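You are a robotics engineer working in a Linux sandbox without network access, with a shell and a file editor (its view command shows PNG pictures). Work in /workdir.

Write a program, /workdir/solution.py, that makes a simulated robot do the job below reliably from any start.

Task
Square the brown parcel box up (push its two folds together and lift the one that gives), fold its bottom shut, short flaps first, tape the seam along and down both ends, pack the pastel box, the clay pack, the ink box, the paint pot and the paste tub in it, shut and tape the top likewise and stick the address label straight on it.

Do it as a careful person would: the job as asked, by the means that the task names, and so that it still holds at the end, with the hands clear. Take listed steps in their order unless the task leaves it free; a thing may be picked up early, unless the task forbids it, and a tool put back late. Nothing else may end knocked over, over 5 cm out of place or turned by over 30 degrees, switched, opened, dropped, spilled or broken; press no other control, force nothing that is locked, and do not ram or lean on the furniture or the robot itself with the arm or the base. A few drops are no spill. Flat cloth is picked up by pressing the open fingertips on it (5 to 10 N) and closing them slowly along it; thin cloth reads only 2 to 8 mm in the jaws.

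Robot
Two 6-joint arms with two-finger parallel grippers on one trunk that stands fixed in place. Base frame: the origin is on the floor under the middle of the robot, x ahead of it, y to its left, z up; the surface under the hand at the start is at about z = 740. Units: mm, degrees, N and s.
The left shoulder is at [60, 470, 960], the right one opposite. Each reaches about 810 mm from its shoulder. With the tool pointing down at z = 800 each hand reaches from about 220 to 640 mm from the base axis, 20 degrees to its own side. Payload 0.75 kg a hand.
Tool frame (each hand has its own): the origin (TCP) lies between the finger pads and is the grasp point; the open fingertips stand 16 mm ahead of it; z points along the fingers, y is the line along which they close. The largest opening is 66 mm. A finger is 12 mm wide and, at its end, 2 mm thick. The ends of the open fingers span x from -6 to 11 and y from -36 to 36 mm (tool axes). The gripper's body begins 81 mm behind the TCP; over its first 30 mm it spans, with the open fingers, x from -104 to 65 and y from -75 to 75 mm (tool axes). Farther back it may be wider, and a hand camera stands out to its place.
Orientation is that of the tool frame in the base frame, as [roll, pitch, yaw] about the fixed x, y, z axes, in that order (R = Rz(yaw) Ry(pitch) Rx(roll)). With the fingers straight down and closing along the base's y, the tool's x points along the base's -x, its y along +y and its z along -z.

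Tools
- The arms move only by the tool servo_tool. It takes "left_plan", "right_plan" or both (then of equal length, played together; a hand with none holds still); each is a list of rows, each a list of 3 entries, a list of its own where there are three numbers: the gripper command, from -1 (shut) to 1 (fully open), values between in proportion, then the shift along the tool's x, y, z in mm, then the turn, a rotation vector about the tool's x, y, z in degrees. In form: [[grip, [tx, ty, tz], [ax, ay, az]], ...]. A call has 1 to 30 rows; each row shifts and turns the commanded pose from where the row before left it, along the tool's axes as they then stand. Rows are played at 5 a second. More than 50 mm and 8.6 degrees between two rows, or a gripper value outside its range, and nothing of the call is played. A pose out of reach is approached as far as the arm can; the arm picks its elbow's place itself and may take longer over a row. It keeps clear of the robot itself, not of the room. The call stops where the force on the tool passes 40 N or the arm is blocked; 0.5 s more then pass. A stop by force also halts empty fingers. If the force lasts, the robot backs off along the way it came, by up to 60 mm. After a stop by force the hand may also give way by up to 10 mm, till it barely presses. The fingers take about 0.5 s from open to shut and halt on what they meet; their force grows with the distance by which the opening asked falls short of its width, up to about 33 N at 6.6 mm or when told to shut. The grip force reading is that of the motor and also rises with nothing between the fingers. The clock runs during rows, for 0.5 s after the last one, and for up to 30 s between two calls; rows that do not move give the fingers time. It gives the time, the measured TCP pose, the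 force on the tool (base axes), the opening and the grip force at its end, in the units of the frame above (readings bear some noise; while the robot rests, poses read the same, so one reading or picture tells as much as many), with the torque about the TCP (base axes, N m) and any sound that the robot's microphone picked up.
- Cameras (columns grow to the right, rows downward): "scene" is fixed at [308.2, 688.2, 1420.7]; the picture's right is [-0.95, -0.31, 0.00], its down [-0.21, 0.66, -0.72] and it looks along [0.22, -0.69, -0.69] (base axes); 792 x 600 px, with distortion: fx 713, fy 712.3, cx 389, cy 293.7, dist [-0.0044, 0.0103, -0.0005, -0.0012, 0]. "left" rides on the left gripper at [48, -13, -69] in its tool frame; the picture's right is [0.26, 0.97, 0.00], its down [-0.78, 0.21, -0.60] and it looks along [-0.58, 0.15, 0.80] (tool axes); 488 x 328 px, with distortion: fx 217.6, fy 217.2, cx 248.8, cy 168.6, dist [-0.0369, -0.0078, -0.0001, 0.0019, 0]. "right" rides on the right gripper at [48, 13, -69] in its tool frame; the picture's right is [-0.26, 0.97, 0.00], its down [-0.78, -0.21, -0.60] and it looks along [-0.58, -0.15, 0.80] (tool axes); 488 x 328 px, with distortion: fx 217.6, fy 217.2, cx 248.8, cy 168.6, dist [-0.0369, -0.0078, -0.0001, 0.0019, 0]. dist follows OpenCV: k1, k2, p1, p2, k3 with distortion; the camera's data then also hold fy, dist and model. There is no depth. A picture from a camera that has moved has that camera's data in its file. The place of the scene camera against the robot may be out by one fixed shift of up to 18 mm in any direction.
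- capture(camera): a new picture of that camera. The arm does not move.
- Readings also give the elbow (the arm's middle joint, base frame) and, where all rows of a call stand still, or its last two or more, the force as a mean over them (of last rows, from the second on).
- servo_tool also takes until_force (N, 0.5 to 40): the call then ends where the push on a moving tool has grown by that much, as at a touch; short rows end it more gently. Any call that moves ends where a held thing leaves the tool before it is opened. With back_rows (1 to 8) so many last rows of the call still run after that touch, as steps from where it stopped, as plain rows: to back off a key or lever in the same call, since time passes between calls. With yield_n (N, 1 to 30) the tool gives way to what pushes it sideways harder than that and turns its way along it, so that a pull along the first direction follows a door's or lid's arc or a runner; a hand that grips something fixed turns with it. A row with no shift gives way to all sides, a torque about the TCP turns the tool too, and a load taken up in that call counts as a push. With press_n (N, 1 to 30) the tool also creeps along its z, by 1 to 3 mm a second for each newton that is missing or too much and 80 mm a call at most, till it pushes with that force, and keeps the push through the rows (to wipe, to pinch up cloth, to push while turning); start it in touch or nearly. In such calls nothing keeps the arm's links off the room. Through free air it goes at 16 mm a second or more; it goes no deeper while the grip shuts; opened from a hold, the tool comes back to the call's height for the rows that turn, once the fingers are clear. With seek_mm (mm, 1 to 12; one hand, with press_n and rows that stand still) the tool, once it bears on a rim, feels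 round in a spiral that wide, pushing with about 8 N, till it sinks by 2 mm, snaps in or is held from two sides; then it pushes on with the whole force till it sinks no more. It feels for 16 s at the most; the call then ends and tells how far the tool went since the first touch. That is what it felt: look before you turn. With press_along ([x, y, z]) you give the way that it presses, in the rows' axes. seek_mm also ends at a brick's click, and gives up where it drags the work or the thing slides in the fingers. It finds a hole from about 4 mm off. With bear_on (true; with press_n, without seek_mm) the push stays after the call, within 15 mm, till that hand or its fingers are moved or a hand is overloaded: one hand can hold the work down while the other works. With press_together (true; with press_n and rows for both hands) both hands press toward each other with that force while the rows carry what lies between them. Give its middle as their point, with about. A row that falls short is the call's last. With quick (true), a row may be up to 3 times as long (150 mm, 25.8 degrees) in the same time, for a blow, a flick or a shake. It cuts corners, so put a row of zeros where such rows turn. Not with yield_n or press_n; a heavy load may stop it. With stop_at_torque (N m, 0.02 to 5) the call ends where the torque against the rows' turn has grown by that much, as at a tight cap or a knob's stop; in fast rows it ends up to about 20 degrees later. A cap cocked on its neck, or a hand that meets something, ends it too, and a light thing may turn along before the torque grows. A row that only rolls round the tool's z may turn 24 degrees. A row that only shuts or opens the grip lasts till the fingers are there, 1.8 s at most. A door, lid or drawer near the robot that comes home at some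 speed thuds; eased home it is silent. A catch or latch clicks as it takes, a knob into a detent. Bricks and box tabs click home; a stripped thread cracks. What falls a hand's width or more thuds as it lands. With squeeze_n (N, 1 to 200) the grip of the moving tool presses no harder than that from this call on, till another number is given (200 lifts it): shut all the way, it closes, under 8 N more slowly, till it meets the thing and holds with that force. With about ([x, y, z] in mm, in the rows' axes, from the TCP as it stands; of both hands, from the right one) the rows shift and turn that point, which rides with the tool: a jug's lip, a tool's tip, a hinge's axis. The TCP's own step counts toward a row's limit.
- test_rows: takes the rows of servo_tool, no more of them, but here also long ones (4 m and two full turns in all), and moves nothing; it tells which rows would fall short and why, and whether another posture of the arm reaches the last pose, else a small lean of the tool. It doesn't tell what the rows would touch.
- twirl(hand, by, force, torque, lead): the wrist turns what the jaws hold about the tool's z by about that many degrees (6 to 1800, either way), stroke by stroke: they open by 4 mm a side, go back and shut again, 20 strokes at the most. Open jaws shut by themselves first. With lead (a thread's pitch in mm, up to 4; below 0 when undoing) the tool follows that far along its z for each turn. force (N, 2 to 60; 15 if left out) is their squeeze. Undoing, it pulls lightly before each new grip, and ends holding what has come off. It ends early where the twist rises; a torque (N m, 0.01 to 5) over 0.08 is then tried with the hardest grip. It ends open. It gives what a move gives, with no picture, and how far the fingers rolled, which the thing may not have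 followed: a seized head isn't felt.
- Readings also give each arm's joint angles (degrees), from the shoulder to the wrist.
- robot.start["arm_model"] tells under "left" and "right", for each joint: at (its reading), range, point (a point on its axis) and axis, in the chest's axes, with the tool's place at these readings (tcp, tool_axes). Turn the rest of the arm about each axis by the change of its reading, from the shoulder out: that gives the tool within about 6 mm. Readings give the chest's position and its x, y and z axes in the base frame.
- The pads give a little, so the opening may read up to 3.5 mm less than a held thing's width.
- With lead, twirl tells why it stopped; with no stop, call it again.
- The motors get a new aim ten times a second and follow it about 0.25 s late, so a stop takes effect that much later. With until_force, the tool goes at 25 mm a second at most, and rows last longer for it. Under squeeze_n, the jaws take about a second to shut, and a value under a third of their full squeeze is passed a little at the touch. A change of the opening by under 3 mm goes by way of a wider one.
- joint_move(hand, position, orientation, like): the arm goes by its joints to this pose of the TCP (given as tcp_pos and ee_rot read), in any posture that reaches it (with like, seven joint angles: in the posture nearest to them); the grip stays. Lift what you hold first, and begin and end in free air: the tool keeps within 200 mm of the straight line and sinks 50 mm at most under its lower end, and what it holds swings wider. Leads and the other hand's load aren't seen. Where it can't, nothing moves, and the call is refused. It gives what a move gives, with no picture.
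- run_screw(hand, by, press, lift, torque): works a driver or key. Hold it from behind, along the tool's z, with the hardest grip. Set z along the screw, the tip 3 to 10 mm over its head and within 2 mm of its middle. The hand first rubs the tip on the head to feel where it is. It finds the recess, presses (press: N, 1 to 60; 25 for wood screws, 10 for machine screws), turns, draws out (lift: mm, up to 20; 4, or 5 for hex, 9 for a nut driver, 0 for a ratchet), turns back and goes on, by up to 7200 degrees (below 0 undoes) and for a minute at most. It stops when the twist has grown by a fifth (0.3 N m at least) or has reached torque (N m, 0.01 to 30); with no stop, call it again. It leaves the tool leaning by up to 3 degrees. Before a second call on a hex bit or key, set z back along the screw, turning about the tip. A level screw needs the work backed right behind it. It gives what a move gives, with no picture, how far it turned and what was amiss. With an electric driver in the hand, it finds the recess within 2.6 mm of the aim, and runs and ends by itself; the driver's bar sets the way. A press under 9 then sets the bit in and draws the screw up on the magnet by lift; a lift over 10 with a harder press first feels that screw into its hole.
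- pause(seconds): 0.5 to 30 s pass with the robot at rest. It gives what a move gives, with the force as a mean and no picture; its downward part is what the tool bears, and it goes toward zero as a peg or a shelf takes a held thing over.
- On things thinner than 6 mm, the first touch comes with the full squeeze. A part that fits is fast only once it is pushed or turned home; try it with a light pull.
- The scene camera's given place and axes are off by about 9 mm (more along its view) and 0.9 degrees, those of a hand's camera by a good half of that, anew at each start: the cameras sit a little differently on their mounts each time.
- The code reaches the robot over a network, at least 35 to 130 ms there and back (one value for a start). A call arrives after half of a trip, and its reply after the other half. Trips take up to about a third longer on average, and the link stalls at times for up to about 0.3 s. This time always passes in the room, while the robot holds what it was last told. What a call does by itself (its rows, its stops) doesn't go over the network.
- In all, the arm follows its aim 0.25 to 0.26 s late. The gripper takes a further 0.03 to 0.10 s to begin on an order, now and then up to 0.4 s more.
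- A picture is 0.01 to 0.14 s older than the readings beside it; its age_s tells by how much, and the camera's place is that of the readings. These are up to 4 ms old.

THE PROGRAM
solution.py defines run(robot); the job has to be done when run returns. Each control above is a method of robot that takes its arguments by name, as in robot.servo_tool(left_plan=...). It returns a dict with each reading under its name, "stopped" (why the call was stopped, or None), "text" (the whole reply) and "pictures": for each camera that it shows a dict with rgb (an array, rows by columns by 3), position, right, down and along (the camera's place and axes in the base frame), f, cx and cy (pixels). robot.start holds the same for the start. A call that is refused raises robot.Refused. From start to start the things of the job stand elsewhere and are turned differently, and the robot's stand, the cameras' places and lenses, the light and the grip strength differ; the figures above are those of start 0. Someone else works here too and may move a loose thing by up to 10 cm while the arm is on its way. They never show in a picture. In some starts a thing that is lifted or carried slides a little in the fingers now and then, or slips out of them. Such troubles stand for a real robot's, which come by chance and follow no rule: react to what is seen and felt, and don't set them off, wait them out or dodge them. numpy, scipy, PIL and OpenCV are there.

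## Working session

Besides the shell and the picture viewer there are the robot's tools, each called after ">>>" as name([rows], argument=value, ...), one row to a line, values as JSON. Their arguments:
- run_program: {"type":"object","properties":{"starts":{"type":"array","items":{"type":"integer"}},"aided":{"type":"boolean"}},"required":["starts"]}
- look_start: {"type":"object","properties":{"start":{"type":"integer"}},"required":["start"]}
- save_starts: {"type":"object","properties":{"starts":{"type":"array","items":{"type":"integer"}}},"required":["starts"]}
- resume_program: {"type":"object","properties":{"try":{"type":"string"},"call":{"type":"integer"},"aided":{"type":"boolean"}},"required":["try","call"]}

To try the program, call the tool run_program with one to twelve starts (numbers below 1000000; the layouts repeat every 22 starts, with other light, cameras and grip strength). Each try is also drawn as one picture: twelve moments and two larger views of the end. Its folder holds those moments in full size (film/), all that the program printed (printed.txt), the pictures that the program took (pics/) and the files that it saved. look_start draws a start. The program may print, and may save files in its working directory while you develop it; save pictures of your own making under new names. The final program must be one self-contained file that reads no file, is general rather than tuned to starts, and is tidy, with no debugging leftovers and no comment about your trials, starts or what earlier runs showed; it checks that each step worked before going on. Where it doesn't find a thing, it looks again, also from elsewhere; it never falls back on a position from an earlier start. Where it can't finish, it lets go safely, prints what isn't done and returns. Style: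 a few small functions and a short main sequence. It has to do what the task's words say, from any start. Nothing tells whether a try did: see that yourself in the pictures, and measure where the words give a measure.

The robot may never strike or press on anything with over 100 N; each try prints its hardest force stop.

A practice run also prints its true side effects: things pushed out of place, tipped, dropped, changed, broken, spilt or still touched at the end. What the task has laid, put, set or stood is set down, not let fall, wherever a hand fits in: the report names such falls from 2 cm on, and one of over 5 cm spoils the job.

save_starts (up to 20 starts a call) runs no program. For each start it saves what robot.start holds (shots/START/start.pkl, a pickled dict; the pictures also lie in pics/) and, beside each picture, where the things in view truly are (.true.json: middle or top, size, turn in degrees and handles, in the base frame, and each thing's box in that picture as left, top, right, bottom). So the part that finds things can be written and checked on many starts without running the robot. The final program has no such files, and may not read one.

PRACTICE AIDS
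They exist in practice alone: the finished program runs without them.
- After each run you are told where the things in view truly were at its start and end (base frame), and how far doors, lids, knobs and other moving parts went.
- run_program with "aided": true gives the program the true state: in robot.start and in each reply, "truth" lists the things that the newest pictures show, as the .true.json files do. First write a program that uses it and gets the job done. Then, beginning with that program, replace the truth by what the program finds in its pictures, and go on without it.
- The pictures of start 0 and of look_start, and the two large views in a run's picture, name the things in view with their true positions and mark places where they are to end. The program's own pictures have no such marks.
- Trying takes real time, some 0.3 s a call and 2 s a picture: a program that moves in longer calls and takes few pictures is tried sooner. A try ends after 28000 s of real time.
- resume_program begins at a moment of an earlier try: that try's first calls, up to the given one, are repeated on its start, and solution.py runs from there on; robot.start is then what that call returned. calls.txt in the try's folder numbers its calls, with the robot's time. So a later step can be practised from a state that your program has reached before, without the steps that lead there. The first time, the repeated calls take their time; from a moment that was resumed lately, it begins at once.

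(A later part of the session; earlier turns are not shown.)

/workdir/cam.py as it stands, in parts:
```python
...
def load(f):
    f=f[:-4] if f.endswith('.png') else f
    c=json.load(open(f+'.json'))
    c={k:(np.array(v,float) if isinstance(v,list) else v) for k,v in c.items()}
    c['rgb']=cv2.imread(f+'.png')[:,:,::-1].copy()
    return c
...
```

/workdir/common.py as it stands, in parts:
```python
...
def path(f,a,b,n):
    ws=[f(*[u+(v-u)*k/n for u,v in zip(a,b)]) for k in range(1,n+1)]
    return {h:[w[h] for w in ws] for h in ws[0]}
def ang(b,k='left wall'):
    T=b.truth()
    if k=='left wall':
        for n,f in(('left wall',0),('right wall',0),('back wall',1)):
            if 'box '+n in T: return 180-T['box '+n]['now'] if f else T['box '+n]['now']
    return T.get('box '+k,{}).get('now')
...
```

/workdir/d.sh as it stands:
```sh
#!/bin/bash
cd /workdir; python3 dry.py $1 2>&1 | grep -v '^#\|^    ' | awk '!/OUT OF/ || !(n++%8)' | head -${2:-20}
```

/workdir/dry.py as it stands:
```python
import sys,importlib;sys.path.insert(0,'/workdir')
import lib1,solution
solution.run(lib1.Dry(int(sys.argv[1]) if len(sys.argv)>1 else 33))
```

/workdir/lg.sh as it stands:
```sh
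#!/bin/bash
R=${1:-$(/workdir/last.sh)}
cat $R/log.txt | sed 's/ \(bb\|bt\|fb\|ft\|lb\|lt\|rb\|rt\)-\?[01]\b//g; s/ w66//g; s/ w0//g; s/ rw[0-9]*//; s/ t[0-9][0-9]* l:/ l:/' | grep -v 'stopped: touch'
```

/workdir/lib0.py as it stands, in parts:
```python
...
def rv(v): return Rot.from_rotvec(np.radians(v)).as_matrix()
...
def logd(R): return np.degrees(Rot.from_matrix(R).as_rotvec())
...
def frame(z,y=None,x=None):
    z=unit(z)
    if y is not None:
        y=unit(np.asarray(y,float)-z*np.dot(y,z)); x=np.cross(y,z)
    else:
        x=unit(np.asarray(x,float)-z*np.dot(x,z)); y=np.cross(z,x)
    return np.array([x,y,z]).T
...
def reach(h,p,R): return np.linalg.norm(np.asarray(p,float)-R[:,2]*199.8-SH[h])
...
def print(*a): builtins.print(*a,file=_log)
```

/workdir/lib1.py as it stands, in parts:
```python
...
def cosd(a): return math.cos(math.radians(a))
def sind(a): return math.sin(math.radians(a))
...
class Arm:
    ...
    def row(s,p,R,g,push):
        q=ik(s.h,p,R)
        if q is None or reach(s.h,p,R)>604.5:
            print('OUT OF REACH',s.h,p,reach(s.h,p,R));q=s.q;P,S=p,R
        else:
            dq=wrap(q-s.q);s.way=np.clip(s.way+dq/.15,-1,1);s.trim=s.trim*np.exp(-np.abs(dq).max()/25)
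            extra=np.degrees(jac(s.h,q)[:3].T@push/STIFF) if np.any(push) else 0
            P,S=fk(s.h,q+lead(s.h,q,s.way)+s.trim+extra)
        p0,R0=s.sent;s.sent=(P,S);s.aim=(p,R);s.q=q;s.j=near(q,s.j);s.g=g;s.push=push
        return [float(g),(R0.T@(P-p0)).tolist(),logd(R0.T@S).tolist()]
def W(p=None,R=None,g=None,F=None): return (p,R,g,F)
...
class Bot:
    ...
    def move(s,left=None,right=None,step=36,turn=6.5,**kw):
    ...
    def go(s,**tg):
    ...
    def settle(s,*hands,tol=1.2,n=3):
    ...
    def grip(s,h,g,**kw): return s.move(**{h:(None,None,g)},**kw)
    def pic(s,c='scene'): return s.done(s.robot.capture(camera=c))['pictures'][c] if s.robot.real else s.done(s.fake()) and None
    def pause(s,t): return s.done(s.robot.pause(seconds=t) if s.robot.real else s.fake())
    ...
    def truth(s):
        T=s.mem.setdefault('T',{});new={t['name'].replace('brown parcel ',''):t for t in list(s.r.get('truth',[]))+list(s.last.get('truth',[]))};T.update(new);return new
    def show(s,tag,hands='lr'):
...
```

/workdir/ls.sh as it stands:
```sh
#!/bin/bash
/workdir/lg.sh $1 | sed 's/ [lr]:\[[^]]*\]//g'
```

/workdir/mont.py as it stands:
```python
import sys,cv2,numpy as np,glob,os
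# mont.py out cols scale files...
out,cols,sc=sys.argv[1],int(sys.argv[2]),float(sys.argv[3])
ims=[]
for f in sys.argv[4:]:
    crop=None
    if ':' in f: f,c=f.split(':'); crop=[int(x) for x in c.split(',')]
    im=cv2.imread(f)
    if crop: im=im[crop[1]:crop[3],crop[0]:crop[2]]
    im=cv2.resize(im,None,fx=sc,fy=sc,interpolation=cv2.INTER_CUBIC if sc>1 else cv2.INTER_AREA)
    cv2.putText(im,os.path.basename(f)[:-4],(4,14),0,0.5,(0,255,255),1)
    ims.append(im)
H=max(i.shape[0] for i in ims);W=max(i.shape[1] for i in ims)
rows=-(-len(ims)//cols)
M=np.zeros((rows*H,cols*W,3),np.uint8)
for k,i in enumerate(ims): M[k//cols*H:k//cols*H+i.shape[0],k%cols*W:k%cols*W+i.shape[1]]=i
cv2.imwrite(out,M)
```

View /workdir/runs/032_start33/film.png

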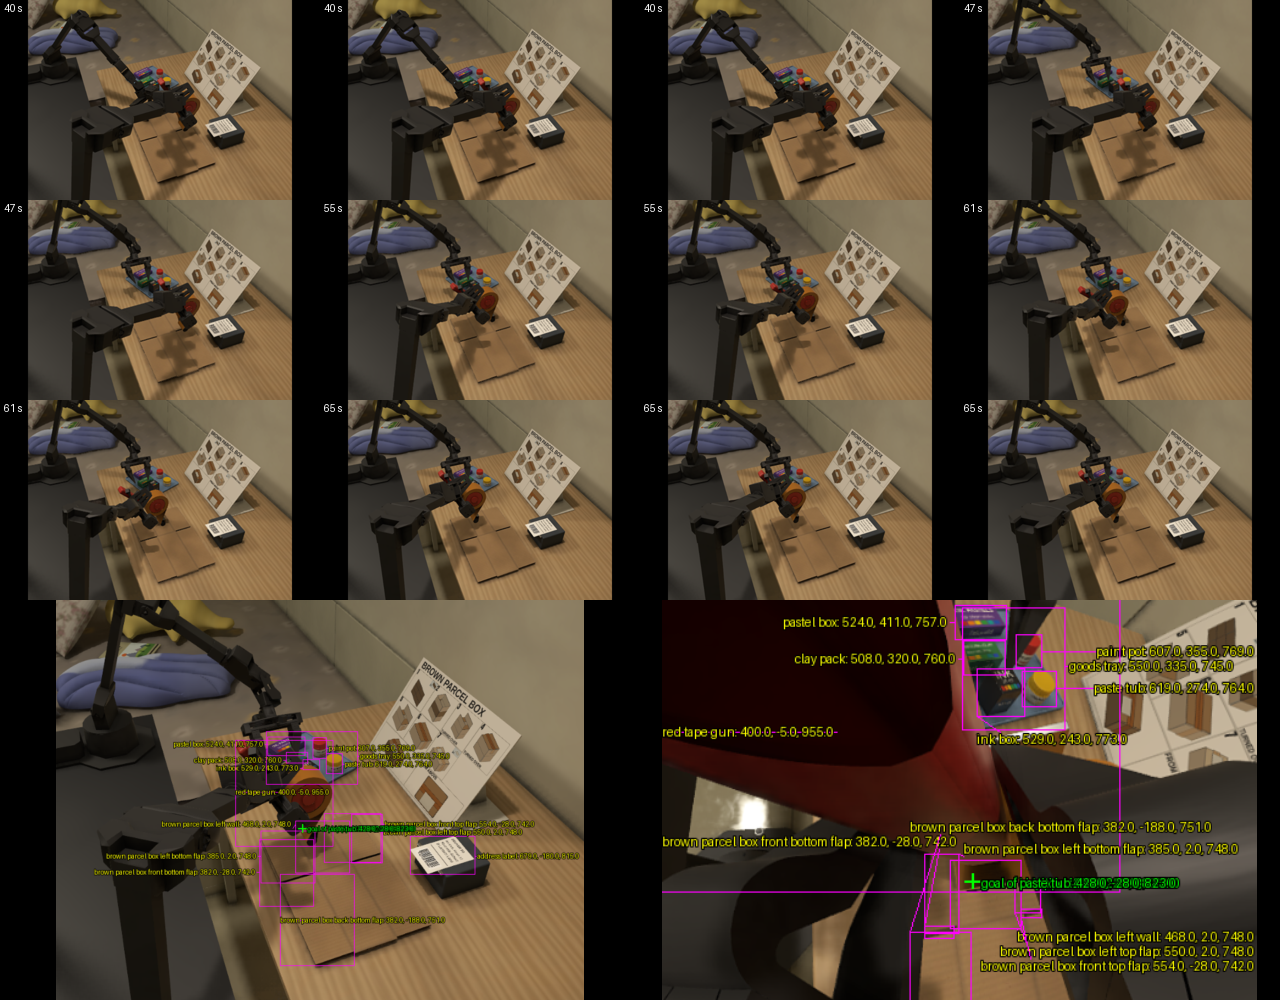

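```bash
cd /workdir; ls runs/028_start33/pics/*.png runs/032_start33/pics/*.png | xargs -n1 basename | tr '\n' ' '; python3 mont.py v/a.png 2 1.3 $(ls runs/028_start33/pics/*_right.png | sed -n '2,3p') $(ls runs/028_start33/pics/*_left.png | tail -1) $(ls runs/032_start33/pics/*_left.png | tail -3)
```

```text
000_left.png 000_right.png 000_scene.png 004_right.png 007_right.png 010_right.png 016_right.png 018_scene.png 024_right.png 025_scene.png 026_left.png 040_scene.png 048_left.png 050_left.png 053_left.png 055_left.png 056_scene.png 
```

View /workdir/v/a.png

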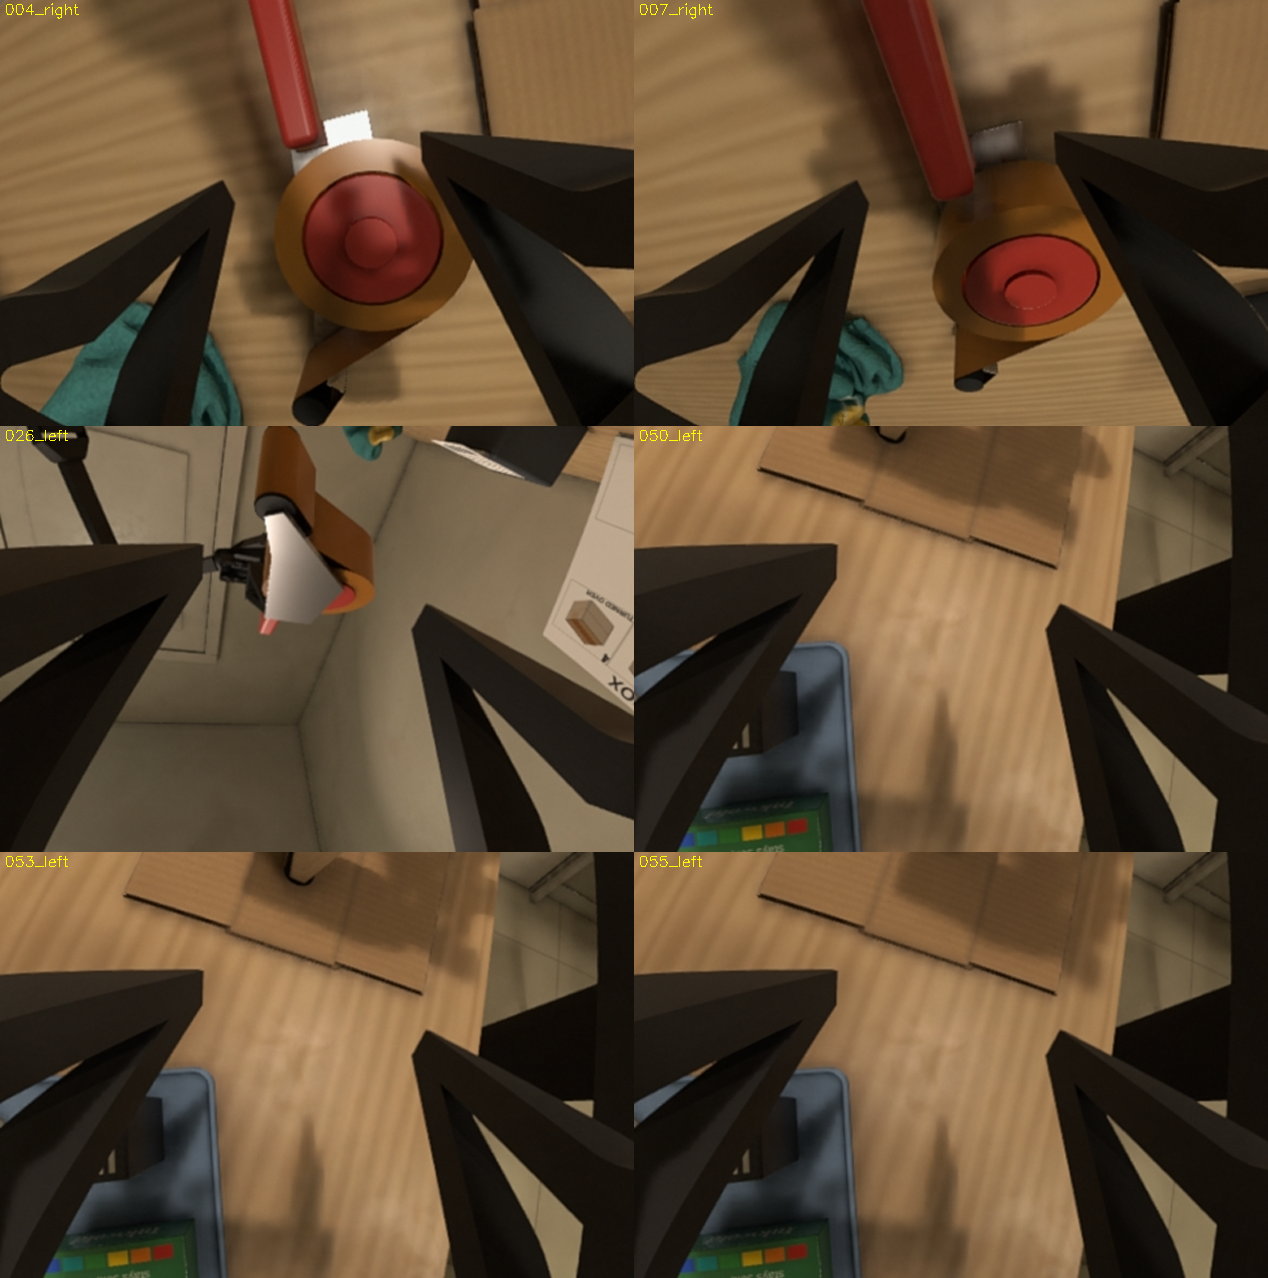

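```bash
cd /workdir; cat >> common.py <<'E'
def longgrip(C,Q,th,side,y,bend,yaw=0,roll=-1,x=-100,back=0,g=None):
    """side +1 back flap, -1 front flap; bend outward"""
    T=Q@Ry(side*bend);H=V(*C)+Q@V(-46,-side*80*cosd(th),side*(80*sind(th)+1.7))
    z=V(cosd(yaw),sind(yaw),0)
    return W(H+T@(V(x+46,y,0)-back*z),T@frame(z,y=roll*Z),g)
E
cat > solution.py <<'E'
import sys,time; sys.path.insert(0,'/workdir')
from common import *
def run(robot):
    b=Bot(robot,('038_start33',63))
    Q=np.array([-Z,X,-Y]).T;C=V(412,-42,866)
    L=lambda C,th,bend=12,**k:longgrip(C,Q,th,-1,-80,bend,**k)
    R=lambda C,th,bend=5:longgrip(C,Q,th,1,0,bend,yaw=10)
    b.move(right=R(V(430,-50,860),58.5,12))
    b.go(left=L(C,70,back=70,g=.6))
    b.move(left=L(C,70),step=12);b.grip('left',-1);b.show('grip')
    C=V(400,-20,900)
    b.move(left=L(C,70),right=R(C,70,12));b.show('up')
    for top in (135,145,155,162):
        b.move(**path(lambda t:dict(left=L(C,t),right=R(C,t,12)),[90 if top>135 else 70],[top],6),step=15);b.pic();b.show(f'sh{top}')
        b.move(**path(lambda t:dict(left=L(C,t),right=R(C,t,12)),[top],[90],6),step=15);b.show('90')
        D=C-V(0,0,40)
        b.move(left=L(D,90),right=R(D,90,12));b.grip('left',.6);b.show('open');b.pause(3);b.pic();b.show('rest')
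        if top<160: b.grip('left',-1);b.move(left=L(C,90),right=R(C,90,12))
    b.grip('right',.6);b.move(left=L(D,90,back=70),right=longgrip(D,Q,90,1,0,12,yaw=10,back=70));b.pause(20);b.pic();b.show('end')
E
./d.sh 33
```

```text
(no output)
```

>>> resume_program(try="038_start33", call=63, aided=true)

```text
start 33: the program crashed; ended at 179 s after 41 calls; force stops 0; side effects: none; picture: runs/039_start33/film.png
truly, at the start (base frame, mm): brown parcel box middle [465.0, -25.0, 742.0], turned -90.0 degrees; pastel box middle [524.0, 411.0, 757.0], turned 19.0 degrees; brown parcel box inside top [425.0, -25.0, 823.0], turned -90.0 degrees; clay pack middle [508.0, 320.0, 760.0], turned 19.0 degrees; ink box middle [529.0, 243.0, 773.0], turned 19.0 degrees; paint pot middle [607.0, 355.0, 769.0], turned 109.0 degrees; paste tub middle [619.0, 274.0, 764.0], turned 109.0 degrees; address label middle [679.0, -180.0, 815.0], turned -90.0 degrees; goods tray middle [550.0, 335.0, 745.0], turned 19.0 degrees; brown parcel box front bottom flap middle [379.0, -25.0, 742.0], turned to 0.0 degrees (shut 90.0, open 0.0); brown parcel box left bottom flap middle [383.0, 5.0, 748.0], turned to 0.0 degrees (shut 90.0, open 0.0); brown parcel box back bottom flap middle [379.0, -185.0, 751.0], turned to 0.0 degrees (shut 90.0, open 0.0); brown parcel box right bottom flap middle [383.0, -215.0, 745.0], turned to -0.0 degrees (shut 90.0, open 0.0); brown parcel box left wall middle [465.0, 5.0, 748.0], turned to 2.0 degrees (shut 90.0, open 0.0); brown parcel box back wall middle [465.0, -185.0, 751.0], turned to 178.0 degrees (shut 90.0, open 0.0); brown parcel box right wall middle [465.0, -215.0, 745.0], turned to 2.0 degrees (shut 90.0,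 open 0.0)
truly, at the end (base frame, mm): brown parcel box middle [458.0, 53.0, 866.0], turned -180.0 degrees; ink box middle [529.0, 243.0, 773.0], turned 19.0 degrees; paint pot middle [607.0, 355.0, 769.0], turned 109.0 degrees; paste tub middle [619.0, 274.0, 764.0], turned 109.0 degrees; address label middle [679.0, -180.0, 815.0], turned -90.0 degrees; brown parcel box back bottom flap middle [396.0, -101.0, 953.0], turned to -4.4 degrees (shut 90.0, open 0.0); brown parcel box right bottom flap middle [315.0, -22.0, 949.0], turned to 0.4 degrees (shut 90.0, open 0.0); brown parcel box back wall middle [396.0, -98.0, 866.0], turned to 113.1 degrees (shut 90.0, open 0.0); brown parcel box right wall middle [315.0, -22.0, 866.0], turned to 66.9 degrees (shut 90.0, open 0.0); brown parcel box front bottom flap middle [458.0, 74.0, 947.0], turned to -31.9 degrees (shut 90.0, open 0.0); brown parcel box left bottom flap middle [539.0, -24.0, 949.0], turned to -1.3 degrees (shut 90.0, open 0.0); brown parcel box back top flap middle [396.0, -99.0, 780.0], turned to -0.3 degrees (shut 90.0, open 0.0); brown parcel box left wall middle [539.0, -24.0, 866.0], turned to 66.9 degrees (shut 90.0, open 0.0); brown parcel box right top flap middle [315.0, -22.0, 784.0], turned to 0.1 degrees (shut 90.0, open 0.0); brown parcel box front top flap middle [458.0, 52.0, 780.0], turned to 0.5 degrees (shut 90.0, open 0.0); brown parcel box left top flap middle [539.0, -24.0, 784.0], turned to 0.0 degrees (shut 90.0, open 0.0)
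truly, parts that move: brown parcel box front bottom flap turns from 90 (shut) to 0 (open) degrees: 0 at the start, -59.2 to 12.9 on the way, -31.9 at the end; brown parcel box left bottom flap turns from 90 (shut) to 0 (open) degrees: 0 at the start, -2.1 to 0 on the way, -1.3 at the end; brown parcel box back bottom flap turns from 90 (shut) to 0 (open) degrees: 0 at the start, -16.6 to 1.6 on the way, -4.4 at the end; brown parcel box right bottom flap turns from 90 (shut) to 0 (open) degrees: -0 at the start, -3.4 to 0.4 on the way, 0.4 at the end; brown parcel box left wall turns from 90 (shut) to 0 (open) degrees: 2 at the start, 2 to 123.1 on the way, 66.9 at the end; brown parcel box back wall turns from 90 (shut) to 0 (open) degrees: 178 at the start, 56.9 to 178 on the way, 113.1 at the end; brown parcel box right wall turns from 90 (shut) to 0 (open) degrees: 2 at the start, 2 to 123.1 on the way, 66.9 at the end; brown parcel box right top flap turns from 90 (shut) to 0 (open) degrees: -0 at the start, -0 to 0.1 on the way, 0.1 at the end
Traceback (most recent call last):
  File "solution.py", line 19, in run
    b.grip('right',.6);b.move(left=L(D,90,back=70),right=longgrip(D,Q,90,1,0,12,yaw=10,back=70));b.pause(20);b.pic();b.show('end')
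                       ~~~~~~^^^^^^^^^^^^^^^^^^^^^^^^^^^^^^^^^^^^^^^^^^^^^^^^^^^^^^^^^^^^^^^^^^^
  File "/workdir/lib1.py", line 92, in move
    r=s.robot.servo_tool(**plans,**kw) if s.robot.real else s.fake();st=r['stopped']
      ~~~~~~~~~~~~~~~~~~^^^^^^^^^^^^^^
Refused: row 1 steps farther than a row can; nothing moved
```

```bash
cd /workdir; ./ls.sh
```

```text
#67 grip e[3 -9 41] F[0 1 27] e[-1 0 11] F[2 4 0] w3 | box[443 29 866] y179 t90 bb-11 lw70
#68 up e[2 0 9] F[5 -5 2] e[-2 -1 6] F[0 0 -6] w3 | box[430 32 872] y179 t79 bb-17 fb-2 lw69
#70 sh135 e[4 0 9] F[-3 5 -2] e[-3 -1 4] F[-6 -6 -3] w3 | box[378 53 886] y-178 t87 bb-11 lw120 rb-3
#71 90 e[-4 -3 8] F[-3 3 -3] e[-3 1 4] F[5 7 -1] w2 | box[425 51 886] y177 t85 bb-15 fb-6 lw86 rb-2
#73 open e[6 -1 15] F[3 0 2] w51 e[9 -7 14] F[3 -2 9] w3 | box[433 51 876] y-178 t92 bb-8 bt6 fb-59 lw79
#75 rest e[6 -1 15] F[2 1 2] w51 e[10 -7 13] F[3 -3 9] w2 | box[433 50 875] y-178 t92 bb-8 bt6 fb-59 lw80
#79 sh145 e[-1 0 7] F[-3 5 -2] e[-2 -2 8] F[-5 -5 -4] w2 | box[505 87 910] y179 t93 bb-8 fb-32 lw74
#80 90 e[-1 -1 8] F[-3 4 -1] e[-1 -1 7] F[5 4 -1] w2 | box[440 52 909] y180 t93 bb-8 fb-32 lw74
#82 open e[2 2 6] F[0 1 2] w53 e[-1 -1 11] F[0 -1 8] w2 | box[446 51 875] y-178 t93 bb-7 bt-2 fb-32 lw70
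#84 rest e[2 2 5] F[0 2 2] w53 e[-1 -1 11] F[0 -1 8] w2 | box[446 51 875] y-178 t93 bb-7 bt-2 fb-32 lw70
#88 sh155 e[0 2 7] F[-3 5 -2] e[0 -2 7] F[-6 -4 -4] w2 | box[525 95 912] y179 t94 bb-8 fb-32 lw70
#89 90 e[0 1 7] F[-4 5 -3] e[0 0 5] F[5 5 0] w2 | box[449 50 905] y180 t93 bb-7 fb-32 lw70
#91 open e[6 3 7] F[1 1 3] w53 e[-3 3 13] F[-2 -1 12] w2 | box[453 52 874] y-179 t93 bb-8 fb-32 lw67
#93 rest e[6 3 6] F[0 2 2] w53 e[-3 3 13] F[-1 0 12] w2 | box[454 52 874] y-179 t93 bb-8 fb-32 lw67
#97 sh162 e[0 0 7] F[-2 6 -2] e[-2 -1 8] F[-6 -6 -3] w2 | box[534 102 907] y179 t93 bb-8 fb-32 lw67
#98 90 e[-1 1 6] F[-2 4 -2] e[-1 0 6] F[5 5 -1] w2 | box[459 47 905] y180 t93 bb-8 fb-32 lw67
#100 open e[0 0 6] F[1 0 2] w52 e[-2 4 13] F[0 1 12] w2 | box[458 51 870] y-180 t91 bb-10 fb-32 lw67
#102 rest e[0 0 6] F[0 0 2] w52 e[-2 4 13] F[0 1 11] w2 | box[458 51 870] y-180 t91 bb-10 fb-32 lw67
```

```bash
cd /workdir; cat > solution.py <<'E'
import sys,time; sys.path.insert(0,'/workdir')
from common import *
def run(robot):
    b=Bot(robot,('038_start33',63))
    Q=np.array([-Z,X,-Y]).T;C=V(412,-44,866)
    L=lambda C,th,bend=8,**k:longgrip(C,Q,th,-1,-80,bend,**k)
    R=lambda C,th,bend=8,**k:longgrip(C,Q,th,1,-2,bend,yaw=10,**k)
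    b.move(right=R(C-V(0,0,6),70))
    w=L(C,70,0);l=L(C,70,8)
    b.go(left=W(w[0]+V(0,0,70),l[1],.6));b.settle('left');b.pic('left')
    b.move(left=W(w[0]-V(0,0,4)),step=12);b.show('in');b.grip('left',-1);b.show('grip')
    C=V(400,-20,890)
    b.move(left=L(C,70),right=R(C,70));b.show('up');last=70
    for top in (135,148,160,170):
        b.move(**path(lambda t:dict(left=L(C,t),right=R(C,t)),[last],[top],6),step=15);b.pic();b.show(f'sh{top}')
        b.move(**path(lambda t:dict(left=L(C,t),right=R(C,t)),[top],[90],6),step=15);b.show('90');last=90
        b.grip('left',.6);b.show('open');b.pause(3);b.show('rest');b.pause(20);b.show('rest')
        if top<165: b.grip('left',-1)
    D=C-V(0,0,30)
    b.move(left=L(D,90,back=70),right=R(D,90));b.grip('right',.6);b.move(right=R(D,90,back=70));b.pause(20);b.pic();b.show('end')
E
./d.sh 33
```

```text
(no output)
```

>>> resume_program(try="038_start33", call=63, aided=true)

```text
start 33: the program crashed; ended at 258 s after 37 calls; force stops 0; side effects: none; picture: runs/040_start33/film.png
truly, at the start (base frame, mm): brown parcel box middle [465.0, -25.0, 742.0], turned -90.0 degrees; pastel box middle [524.0, 411.0, 757.0], turned 19.0 degrees; brown parcel box inside top [425.0, -25.0, 823.0], turned -90.0 degrees; clay pack middle [508.0, 320.0, 760.0], turned 19.0 degrees; ink box middle [529.0, 243.0, 773.0], turned 19.0 degrees; paint pot middle [607.0, 355.0, 769.0], turned 109.0 degrees; paste tub middle [619.0, 274.0, 764.0], turned 109.0 degrees; address label middle [679.0, -180.0, 815.0], turned -90.0 degrees; goods tray middle [550.0, 335.0, 745.0], turned 19.0 degrees; brown parcel box front bottom flap middle [379.0, -25.0, 742.0], turned to 0.0 degrees (shut 90.0, open 0.0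); brown parcel box left bottom flap middle [383.0, 5.0, 748.0], turned to 0.0 degrees (shut 90.0, open 0.0); brown parcel box back bottom flap middle [379.0, -185.0, 751.0], turned to 0.0 degrees (shut 90.0, open 0.0); brown parcel box right bottom flap middle [383.0, -215.0, 745.0], turned to -0.0 degrees (shut 90.0, open 0.0); brown parcel box left wall middle [465.0, 5.0, 748.0], turned to 2.0 degrees (shut 90.0, open 0.0); brown parcel box back wall middle [465.0, -185.0, 751.0], turned to 178.0 degrees (shut 90.0, open 0.0); brown parcel box right wall middle [465.0, -215.0, 745.0], turned to 2.0 degrees (shut 90.0, open 0.0)
truly, at the end (base frame, mm): brown parcel box middle [408.0, 63.0, 866.0], turned 180.0 degrees; pastel box middle [524.0, 411.0, 757.0], turned 19.0 degrees; brown parcel box inside top [408.0, -18.0, 906.0], turned 180.0 degrees; clay pack middle [508.0, 320.0, 760.0], turned 19.0 degrees; ink box middle [529.0, 243.0, 773.0], turned 19.0 degrees; paint pot middle [607.0, 355.0, 769.0], turned 109.0 degrees; paste tub middle [619.0, 274.0, 764.0], turned 109.0 degrees; address label middle [679.0, -180.0, 815.0], turned -90.0 degrees; brown parcel box back bottom flap middle [393.0, -101.0, 953.0], turned to -1.3 degrees (shut 90.0, open 0.0); brown parcel box back wall middle [393.0, -100.0, 866.0], turned to 95.4 degrees (shut 90.0, open 0.0); brown parcel box front bottom flap middle [408.0, 64.0, 953.0], turned to -1.1 degrees (shut 90.0, open 0.0); brown parcel box right bottom flap middle [288.0, -18.0, 949.0], turned to -0.1 degrees (shut 90.0, open 0.0); brown parcel box left bottom flap middle [512.0, -19.0, 949.0], turned to 0.0 degrees (shut 90.0, open 0.0); brown parcel box right wall middle [288.0, -18.0, 866.0], turned to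 84.6 degrees (shut 90.0, open 0.0); brown parcel box left wall middle [512.0, -18.0, 866.0], turned to 84.6 degrees (shut 90.0, open 0.0); brown parcel box back top flap middle [393.0, -99.0, 780.0], turned to 0.2 degrees (shut 90.0, open 0.0)
truly, parts that move: brown parcel box front bottom flap turns from 90 (shut) to 0 (open) degrees: 0 at the start, -12.1 to 0 on the way, -1.1 at the end; brown parcel box left bottom flap turns from 90 (shut) to 0 (open) degrees: 0 at the start, 0 to 0 on the way, 0 at the end; brown parcel box back bottom flap turns from 90 (shut) to 0 (open) degrees: 0 at the start, -6.3 to 0.6 on the way, -1.3 at the end; brown parcel box right bottom flap turns from 90 (shut) to 0 (open) degrees: -0 at the start, -6.7 to -0 on the way, -0.1 at the end; brown parcel box left wall turns from 90 (shut) to 0 (open) degrees: 2 at the start, 2 to 135 on the way, 84.6 at the end; brown parcel box back wall turns from 90 (shut) to 0 (open) degrees: 178 at the start, 45 to 178 on the way, 95.4 at the end; brown parcel box right wall turns from 90 (shut) to 0 (open) degrees: 2 at the start, 2 to 135 on the way, 84.6 at the end; brown parcel box back top flap turns from 90 (shut) to 0 (open) degrees: 0 at the start, 0 to 0.7 on the way, 0.2 at the end
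Traceback (most recent call last):
  File "solution.py", line 20, in run
    b.move(left=L(D,90,back=70),right=R(D,90));b.grip('right',.6);b.move(right=R(D,90,back=70));b.pause(20);b.pic();b.show('end')
                                                                  ~~~~~~^^^^^^^^^^^^^^^^^^^^^^^
  File "/workdir/lib1.py", line 92, in move
    r=s.robot.servo_tool(**plans,**kw) if s.robot.real else s.fake();st=r['stopped']
      ~~~~~~~~~~~~~~~~~~^^^^^^^^^^^^^^
Refused: row 1 steps farther than a row can; nothing moved
```

```bash
cd /workdir; ./ls.sh
```

```text
#68 in e[0 0 4] F[1 -3 2] w53 e[1 -3 11] F[2 2 0] w2 | box[438 27 874] y179 t93 bb-4 lw70
#69 grip e[-2 -1 3] F[-2 3 0] w3 e[-1 -2 11] F[2 2 0] w2 | box[436 28 871] y-180 t92 bb-5 fb-8 lw69
#70 up e[-7 -3 2] F[3 -9 0] w2 e[-2 1 8] F[-4 -3 -1] w2 | box[419 56 898] y-180 t91 bb-6 fb-9 lw71
#72 sh135 e[4 3 3] F[-1 4 -2] w2 e[-4 2 8] F[-7 -6 -1] w2 | box[346 46 898] y-178 t92 bb-5 fb-9 lw127
#73 90 e[-4 -2 5] F[-3 3 -4] w2 e[-4 2 8] F[5 7 1] w2 | box[394 61 899] y180 t92 bb-6 fb-10 lw89
#74 open e[-4 -3 5] F[-1 -1 0] w53 e[-3 0 8] F[4 4 -1] w2 | box[411 58 900] y180 t92 bb-5 lw84
#75 rest e[-4 -3 5] F[0 0 0] w53 e[-3 0 8] F[4 4 0] w2 | box[411 57 900] y180 t92 bb-5 lw84
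#76 rest e[-4 -2 4] F[0 1 -1] w53 e[-4 -2 10] F[2 2 -2] w2 | box[412 56 901] y180 t92 bb-5 lw84
#79 sh148 e[1 2 3] F[-3 8 0] w3 e[4 -7 8] F[-4 -9 -3] w2 | box[347 34 896] y-177 t91 bb-5 fb-7 lw135 rb-5
#80 90 e[-5 -4 5] F[-4 2 0] w2 e[-2 2 10] F[5 6 2] w2 | box[409 59 898] y-180 t91 bb-6 fb-9 lw84 rb-2
#81 open e[-5 -4 5] F[1 -1 1] w53 e[-2 1 9] F[4 5 0] w2 | box[410 59 901] y180 t92 bb-5 lw84 rb-2
#82 rest e[-5 -4 4] F[1 -1 0] w53 e[-2 0 9] F[3 3 -1] w2 | box[410 58 901] y180 t92 bb-5 lw84 rb-2
#83 rest e[-4 -4 4] F[0 1 0] w53 e[-2 -1 11] F[1 1 -1] w2 | box[410 57 903] y180 t92 bb-5 lw84 rb-2
#86 sh160 e[9 7 3] F[-2 10 0] w3 e[6 -10 8] F[-6 -10 -3] w4 | box[345 33 899] y-171 t91 bb-4 fb-7 lw135 rb-6
#87 90 e[-6 -3 4] F[-4 2 0] w3 e[-3 3 8] F[6 8 1] w2 | box[407 61 899] y180 t92 bb-5 fb-10 lw85 rb-2
#88 open e[-6 -3 4] F[-1 1 -1] w53 e[-2 1 8] F[5 5 0] w2 | box[406 59 899] y179 t92 bb-5 lw85 rb-2
#89 rest e[-6 -3 5] F[0 0 0] w53 e[-2 1 8] F[4 4 -1] w2 | box[406 59 899] y179 t92 bb-5 lw85 rb-2
#90 rest e[-6 -3 5] F[1 0 1] w53 e[-2 -1 9] F[1 1 -2] w2 | box[407 58 901] y180 t92 bb-5 lw85
#93 sh170 e[10 9 4] F[-2 11 -1] w4 e[8 -10 9] F[-6 -11 -3] w5 | box[341 31 898] y-166 t90 bb-4 fb-6 lw135 rb-7
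#94 90 e[-4 -4 7] F[-4 2 -2] w2 e[-2 2 7] F[6 7 0] w2 | box[408 61 902] y-180 t93 bb-4 fb-12 lw84
#95 open e[1 -1 7] F[2 1 3] w52 e[2 -4 5] F[2 -1 -3] w3 | box[413 55 908] y-175 t96 fb-10 lw79
#96 rest e[1 -1 7] F[1 1 2] w52 e[2 -4 6] F[2 -1 -3] w3 | box[414 54 909] y-175 t96 fb-10 lw79
#97 rest e[1 0 8] F[2 2 3] w52 e[2 -5 7] F[1 -2 -4] w3 | box[415 54 910] y-176 t96 fb-10 lw79
```

```bash
cd /workdir; python3 - <<'E'
import re
s=open('lib1.py').read()
s=s.replace("""        p0,R0=s.sent;s.sent=(P,S);""","""        p0,R0=s.sent;d=P-p0;w=logd(R0.T@S);k=max(1,np.linalg.norm(d)/49.5,np.linalg.norm(w)/8.5);P=p0+d/k;S=R0@rv(w/k)
        s.sent=(P,S);""")
open('lib1.py','w').write(s)
E
cat > t.py <<'E'
from cam import *
ims=[]
for n in range(22):
    c=load(f'shots/{n}/pics/000_scene.png')
    im=top(c,740,150,800,-550,500,s=.3,grid=0)
    for x in (300,400,500,600): cv2.line(im,(0,int((800-x)*.3)),(im.shape[1],int((800-x)*.3)),(255,255,0) if x==300 else (120,120,0),1)
    cv2.line(im,(150,0),(150,200),(120,120,0),1)
    cv2.putText(im,str(n),(4,14),0,.5,(0,255,255));ims.append(im)
ims+=[ims[0]*0]*2
cv2.imwrite('v/a.png',np.vstack([np.hstack(ims[i:i+4]) for i in range(0,24,4)]))
E
python3 t.py
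```

```text
(no output)
```

View /workdir/v/a.png

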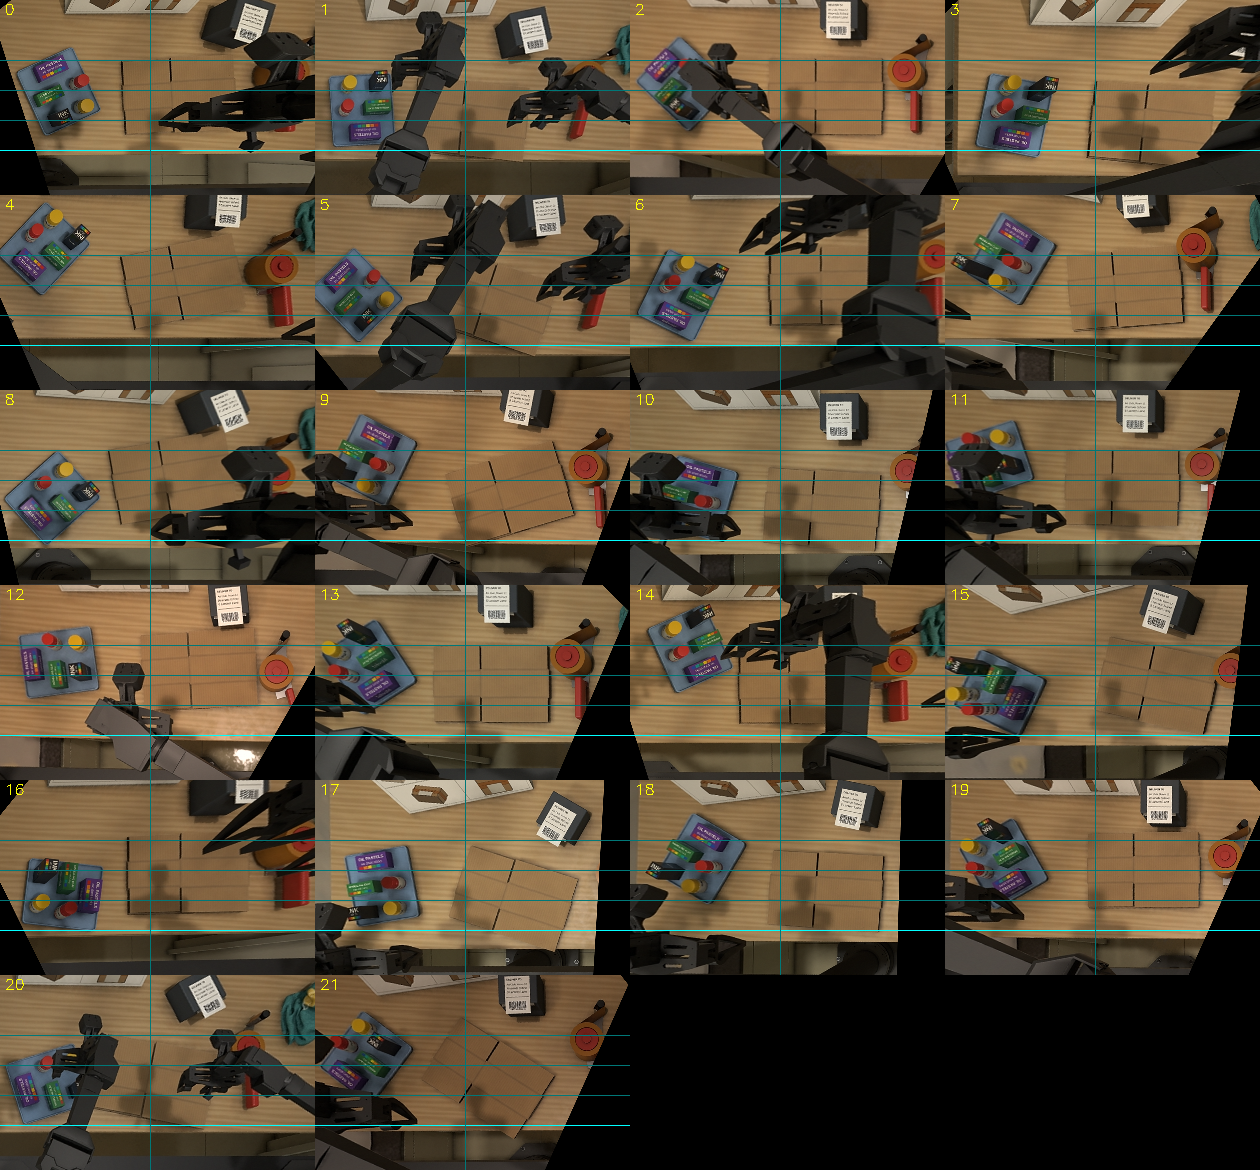

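```bash
cd /workdir; cat >> common.py <<'E'
def gunaxes(be=38): return np.array([[-cosd(be),0,sind(be)],[0,1,0],[-sind(be),0,-cosd(be)]]).T
def gun(p,lean,yaw=0,be=38,RO=V(192,-31,0)):
    G=gunaxes(be);Rg=Rz(yaw)@Ry(-lean)@np.array([-Z,X,-Y]).T
    return np.array(p,float)-Rg@RO,Rg@G.T
E
cat > t.py <<'E'
from common import *
import builtins
for C in ((420,-40),(420,-100),(400,-140)):
  for psi in (0,-20,-35,-50,-70):
    d=Rz(psi)@-X;o=[]
    for top in (912,831):
      for s,z,lean in ((-135,-45,-8),(-125,14,-8),(-100,12,45),(125,12,50),(125,-50,60),(135,-50,30)):
        p,R=gun(V(*C,top+z)+d*s,lean,psi);q=ik('right',p,R)
        o.append(f"{reach('right',p,R):.0f}"+('' if q is None else f'/{np.minimum(q-LO,HI-q)[[1,2,4]].min():.0f}'))
    builtins.print(C,psi,' '.join(o))
p,R=gun(V(520,-160,870),-8,-35);builtins.print(p,ik('right',p,R));p,R=gun(V(320,-30,870),60,-35);builtins.print(p,ik('right',p,R))
E
python3 t.py
```

```text
(420, -40) 0 667 680 430/64 333/53 287/43 346/56 645 652 397/58 294/45 274/40 308/48
(420, -40) -20 586/27 604/19 434/64 444/59 425/48 422/63 561/27 571/30 401/58 416/53 416/38 393/56
(420, -40) -35 523/45 545/47 455/59 535/40 529/29 494/49 495/42 509/46 424/54 512/36 522/22 469/43
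(420, -40) -50 463/59 491/61 489/52 624 628 569/31 431/53 451/58 460/47 604/6 622 548/28
(420, -40) -70 398/69 435/74 545/39 733 745 665 361/60 389/67 519/36 716 740 647
(420, -100) 0 645 658 395/68 286/43 231/31 300/46 622 629 359/59 239/33 214/28 257/37
(420, -100) -20 567/34 585/34 392/68 391/67 367/57 371/62 542/32 552/36 356/59 358/59 357/45 336/54
(420, -100) -35 505/49 528/52 410/69 479/52 470/40 440/60 477/45 491/50 375/62 453/46 462/32 412/53
(420, -100) -50 445/62 473/65 440/62 567/31 568/20 514/45 412/57 431/62 408/57 545/28 562/14 490/40
(420, -100) -70 375/63 412/73 494/51 676 686 609 336/54 364/61 465/46 658 680 589/15
(400, -140) 0 615 629 361/60 257/37 198/25 267/39 591/17 598/19 321/51 204/26 178/21 217/29
(400, -140) -20 540/41 559/43 356/59 358/59 333/53 335/54 513/38 524/43 316/50 322/51 321/49 296/45
(400, -140) -35 480/55 503/58 372/63 444/59 434/46 403/67 449/50 464/55 334/54 416/53 425/37 371/60
(400, -140) -50 420/68 449/70 401/70 530/41 529/29 475/53 385/61 405/67 366/61 506/37 522/22 449/47
(400, -140) -70 349/57 388/66 454/55 635 644 568/31 306/47 336/54 423/54 616 638 546/28
[ 567.  -192.9 1055.8] [ 17.8  19.4  79.3  46.6  48.6 125.2]
[196.5  56.5 992.8] [  95.1   28.5   89.5  -80.7   68.1 -131.9]
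```

```bash
cd /workdir; cat >> common.py <<'E'
def tand(a): return math.tan(math.radians(a))
def lean(S,lu,lv,bracket):
    """tool leaning toward +u,+v by lu,lv; bracket toward heading (deg from u)"""
    return S@frame([-tand(lu),-tand(lv),-1],x=-V(cosd(bracket),sind(bracket),0))
def tip(p,R,g=None,F=None): return W(np.asarray(p,float)-16*R[:,2],R,g,F)
def standing(b,default=(420,-60,-38)):
    if not b.robot.real: S=Rz(default[2]);O=V(*default[:2],740)
    else:
        b.truth();T=b.mem['T'];c=V(*T['box']['centre']);n=V(*T['box inside']['top']);a=T['box']['yaw']
        S=Rz((a+128)%180-128);k=np.sign((c-n)@S[:,1]);th=ang(b) or 90
        O=c-k*S[:,1]*81.7-k*S[:,0]*80*cosd(th)*(1 if n[2]>c[2] else -1);O[2]=740
    return S,(lambda u,v,z:O+S@V(u,v,z))
E
cat > solution.py <<'E'
import sys,time; sys.path.insert(0,'/workdir')
from common import *
def run(robot):
    b=Bot(robot,('040_start33',74))
    Q=np.array([-Z,X,-Y]).T;C=V(400,-20,890)
    L=lambda C,Q,bend=8,**k:longgrip(C,Q,90,-1,-80,bend,**k)
    R=lambda C,Q,bend=8,**k:longgrip(C,Q,90,1,-2,bend,yaw=10,**k)
    b.move(left=[L(C,Q,back=70),W(V(320,200,1050))])
    Q=Rz(-38)@Q;C=V(420,-60,885)
    b.move(right=R(C,Q));b.move(right=R(C-V(0,0,28),Q),step=8);b.grip('right',.6);b.move(right=R(C,Q,back=60));b.pic();b.show('down')
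    S,P=standing(b);print(P(0,0,0),S[:,0]*100)
    RL=lean(S,-25,-8,90);RR=lean(S,12,-15,90)
    def short(a,r=48,off=0):
        u=110-r*sind(a)+(3.4+off)*cosd(a);z=168+r*cosd(a)+(3.4+off)*sind(a)
        return dict(left=tip(P(-u,5,z),RL,-1),right=tip(P(u,15,z),RR,-1))
    b.go(left=tip(P(-150,5,300),RL,-1),right=tip(P(150,15,300),RR,-1))
    b.move(**short(0,off=30));b.settle('left','right');b.show('at')
    for a0,a1 in((-15,30),(30,60),(60,90),(90,116)):
        b.move(**path(short,[a0],[a1],3),step=10)
        if a1>100: b.settle('left','right')
        b.show(a1)
    b.pic()
    b.move(**short(60));b.move(left=tip(P(-130,5,300),RL),right=tip(P(130,15,300),RR));b.pic();b.show('short')
    S,P=standing(b);print(P(0,0,0),S[:,0]*100)
    RL=lean(S,-15,25,-90);RR=lean(S,0,-30,90)
    def long(a,r=50,off=0):
        v=80-r*sind(a)+(3.4+off)*cosd(a);z=172+r*cosd(a)+(3.4+off)*sind(a)
        return dict(left=tip(P(0,v,z),RL,-1),right=tip(P(0,-v,z),RR,-1))
    b.go(left=tip(P(0,125,300),RL,-1),right=tip(P(0,-125,300),RR,-1))
    b.move(**long(0,off=30));b.settle('left','right');b.show('at')
    for a0,a1 in((-15,30),(30,60),(60,100)):
        b.move(**path(long,[a0],[a1],3),step=10);b.show(a1)
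    b.pic()
    b.move(left=tip(P(0,60,280),RL),right=tip(P(0,-60,280),RR));b.pic();b.show('long')
E
./d.sh 33
```

```text
[420. -60. 740.] [ 78.8 -61.6  -0. ]
OUT OF REACH go right [ 547.5 -145.7 1055.1]
[420. -60. 740.] [ 78.8 -61.6  -0. ]
  WARN #92 {'arms': (-9, 3)}
  WARN #93 {'arms': (-20, 6)}
  WARN #95 {'arms': (-20, 0)}
```

```bash
cd /workdir; sed -i 's/RR=lean(S,12,-15,90)/RR=lean(S,12,-24,90)/; s/P(150,15,300)/P(150,15,280)/; s/tip(P(u,15,z)/tip(P(u,25,z)/; s/RL=lean(S,-15,25,-90);RR=lean(S,0,-30,90)/RL=lean(S,-20,27,10);RR=lean(S,5,-38,90)/' solution.py; ./d.sh 33
```

```text
[420. -60. 740.] [ 78.8 -61.6  -0. ]
[420. -60. 740.] [ 78.8 -61.6  -0. ]
```

>>> resume_program(try="040_start33", call=74, aided=true)

```text
start 33: the program crashed; ended at 174 s after 31 calls; force stops 0; side effects: pc carton front bottom is still touched; picture: runs/041_start33/film.png
truly, at the start (base frame, mm): brown parcel box middle [465.0, -25.0, 742.0], turned -90.0 degrees; pastel box middle [524.0, 411.0, 757.0], turned 19.0 degrees; brown parcel box inside top [425.0, -25.0, 823.0], turned -90.0 degrees; clay pack middle [508.0, 320.0, 760.0], turned 19.0 degrees; ink box middle [529.0, 243.0, 773.0], turned 19.0 degrees; paint pot middle [607.0, 355.0, 769.0], turned 109.0 degrees; paste tub middle [619.0, 274.0, 764.0], turned 109.0 degrees; address label middle [679.0, -180.0, 815.0], turned -90.0 degrees; goods tray middle [550.0, 335.0, 745.0], turned 19.0 degrees; brown parcel box front bottom flap middle [379.0, -25.0, 742.0], turned to 0.0 degrees (shut 90.0, open 0.0); brown parcel box left bottom flap middle [383.0, 5.0, 748.0], turned to 0.0 degrees (shut 90.0, open 0.0); brown parcel box back bottom flap middle [379.0, -185.0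, 751.0], turned to 0.0 degrees (shut 90.0, open 0.0); brown parcel box right bottom flap middle [383.0, -215.0, 745.0], turned to -0.0 degrees (shut 90.0, open 0.0); brown parcel box left wall middle [465.0, 5.0, 748.0], turned to 2.0 degrees (shut 90.0, open 0.0); brown parcel box back wall middle [465.0, -185.0, 751.0], turned to 178.0 degrees (shut 90.0, open 0.0); brown parcel box right wall middle [465.0, -215.0, 745.0], turned to 2.0 degrees (shut 90.0, open 0.0)
truly, at the end (base frame, mm): brown parcel box middle [436.0, -48.0, 945.0], turned 149.0 degrees; pastel box middle [524.0, 411.0, 757.0], turned 19.0 degrees; brown parcel box inside top [393.0, -120.0, 911.0], turned 149.0 degrees; ink box middle [529.0, 243.0, 773.0], turned 19.0 degrees; paint pot middle [607.0, 355.0, 769.0], turned 109.0 degrees; paste tub middle [619.0, 274.0, 764.0], turned 109.0 degrees; address label middle [679.0, -180.0, 815.0], turned -90.0 degrees; brown parcel box front bottom flap middle [404.0, -102.0, 1004.0], turned to -2.3 degrees (shut 90.0, open 0.0); brown parcel box left bottom flap middle [446.0, -167.0, 925.0], turned to 66.1 degrees (shut 90.0, open 0.0); brown parcel box front top flap middle [469.0, 7.0, 888.0], turned to -0.3 degrees (shut 90.0, open 0.0); brown parcel box right bottom flap middle [316.0, -93.0, 923.0], turned to 64.9 degrees (shut 90.0, open 0.0); brown parcel box back bottom flap middle [336.0, -197.0, 874.0], turned to -13.3 degrees (shut 90.0, open 0.0); brown parcel box left wall middle [500.0, -150.0, 884.0], turned to 86.5 degrees (shut 90.0, open 0.0); brown parcel box right wall middle [308.0, -35.0, 885.0], turned to 86.5 degrees (shut 90.0, open 0.0); brown parcel box left top flap middle [530.0, -97.0, 829.0], turned to 1.3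 degrees (shut 90.0, open 0.0); brown parcel box back wall middle [372.0, -137.0, 824.0], turned to 93.5 degrees (shut 90.0, open 0.0)
truly, parts that move: brown parcel box front bottom flap turns from 90 (shut) to 0 (open) degrees: 0 at the start, -9.2 to 0.2 on the way, -2.3 at the end; brown parcel box left bottom flap turns from 90 (shut) to 0 (open) degrees: 0 at the start, 0 to 117.9 on the way, 66.1 at the end; brown parcel box back bottom flap turns from 90 (shut) to 0 (open) degrees: 0 at the start, -13.3 to 0 on the way, -13.3 at the end; brown parcel box right bottom flap turns from 90 (shut) to 0 (open) degrees: -0 at the start, -1 to 119.4 on the way, 64.9 at the end; brown parcel box left wall turns from 90 (shut) to 0 (open) degrees: 2 at the start, 2 to 127.6 on the way, 86.5 at the end; brown parcel box back wall turns from 90 (shut) to 0 (open) degrees: 178 at the start, 52.4 to 178 on the way, 93.5 at the end; brown parcel box right wall turns from 90 (shut) to 0 (open) degrees: 2 at the start, 2 to 127.6 on the way, 86.5 at the end; brown parcel box back top flap turns from 90 (shut) to 0 (open) degrees: 0 at the start, -0.6 to 0.8 on the way, -0.4 at the end
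Traceback (most recent call last):
  File "solution.py", line 34, in run
    b.move(left=tip(P(0,60,280),RL),right=tip(P(0,-60,280),RR));b.pic();b.show('long')
    ~~~~~~^^^^^^^^^^^^^^^^^^^^^^^^^^^^^^^^^^^^^^^^^^^^^^^^^^^^^
  File "/workdir/lib1.py", line 95, in move
    print('  FELL SHORT:',re.search(r'.*out of reach.*',r['text']).group(0));s.done(r);raise RuntimeError('fell short')
                                                                                       ^^^^^^^^^^^^^^^^^^^^^^^^^^^^^^^^
RuntimeError: fell short
```

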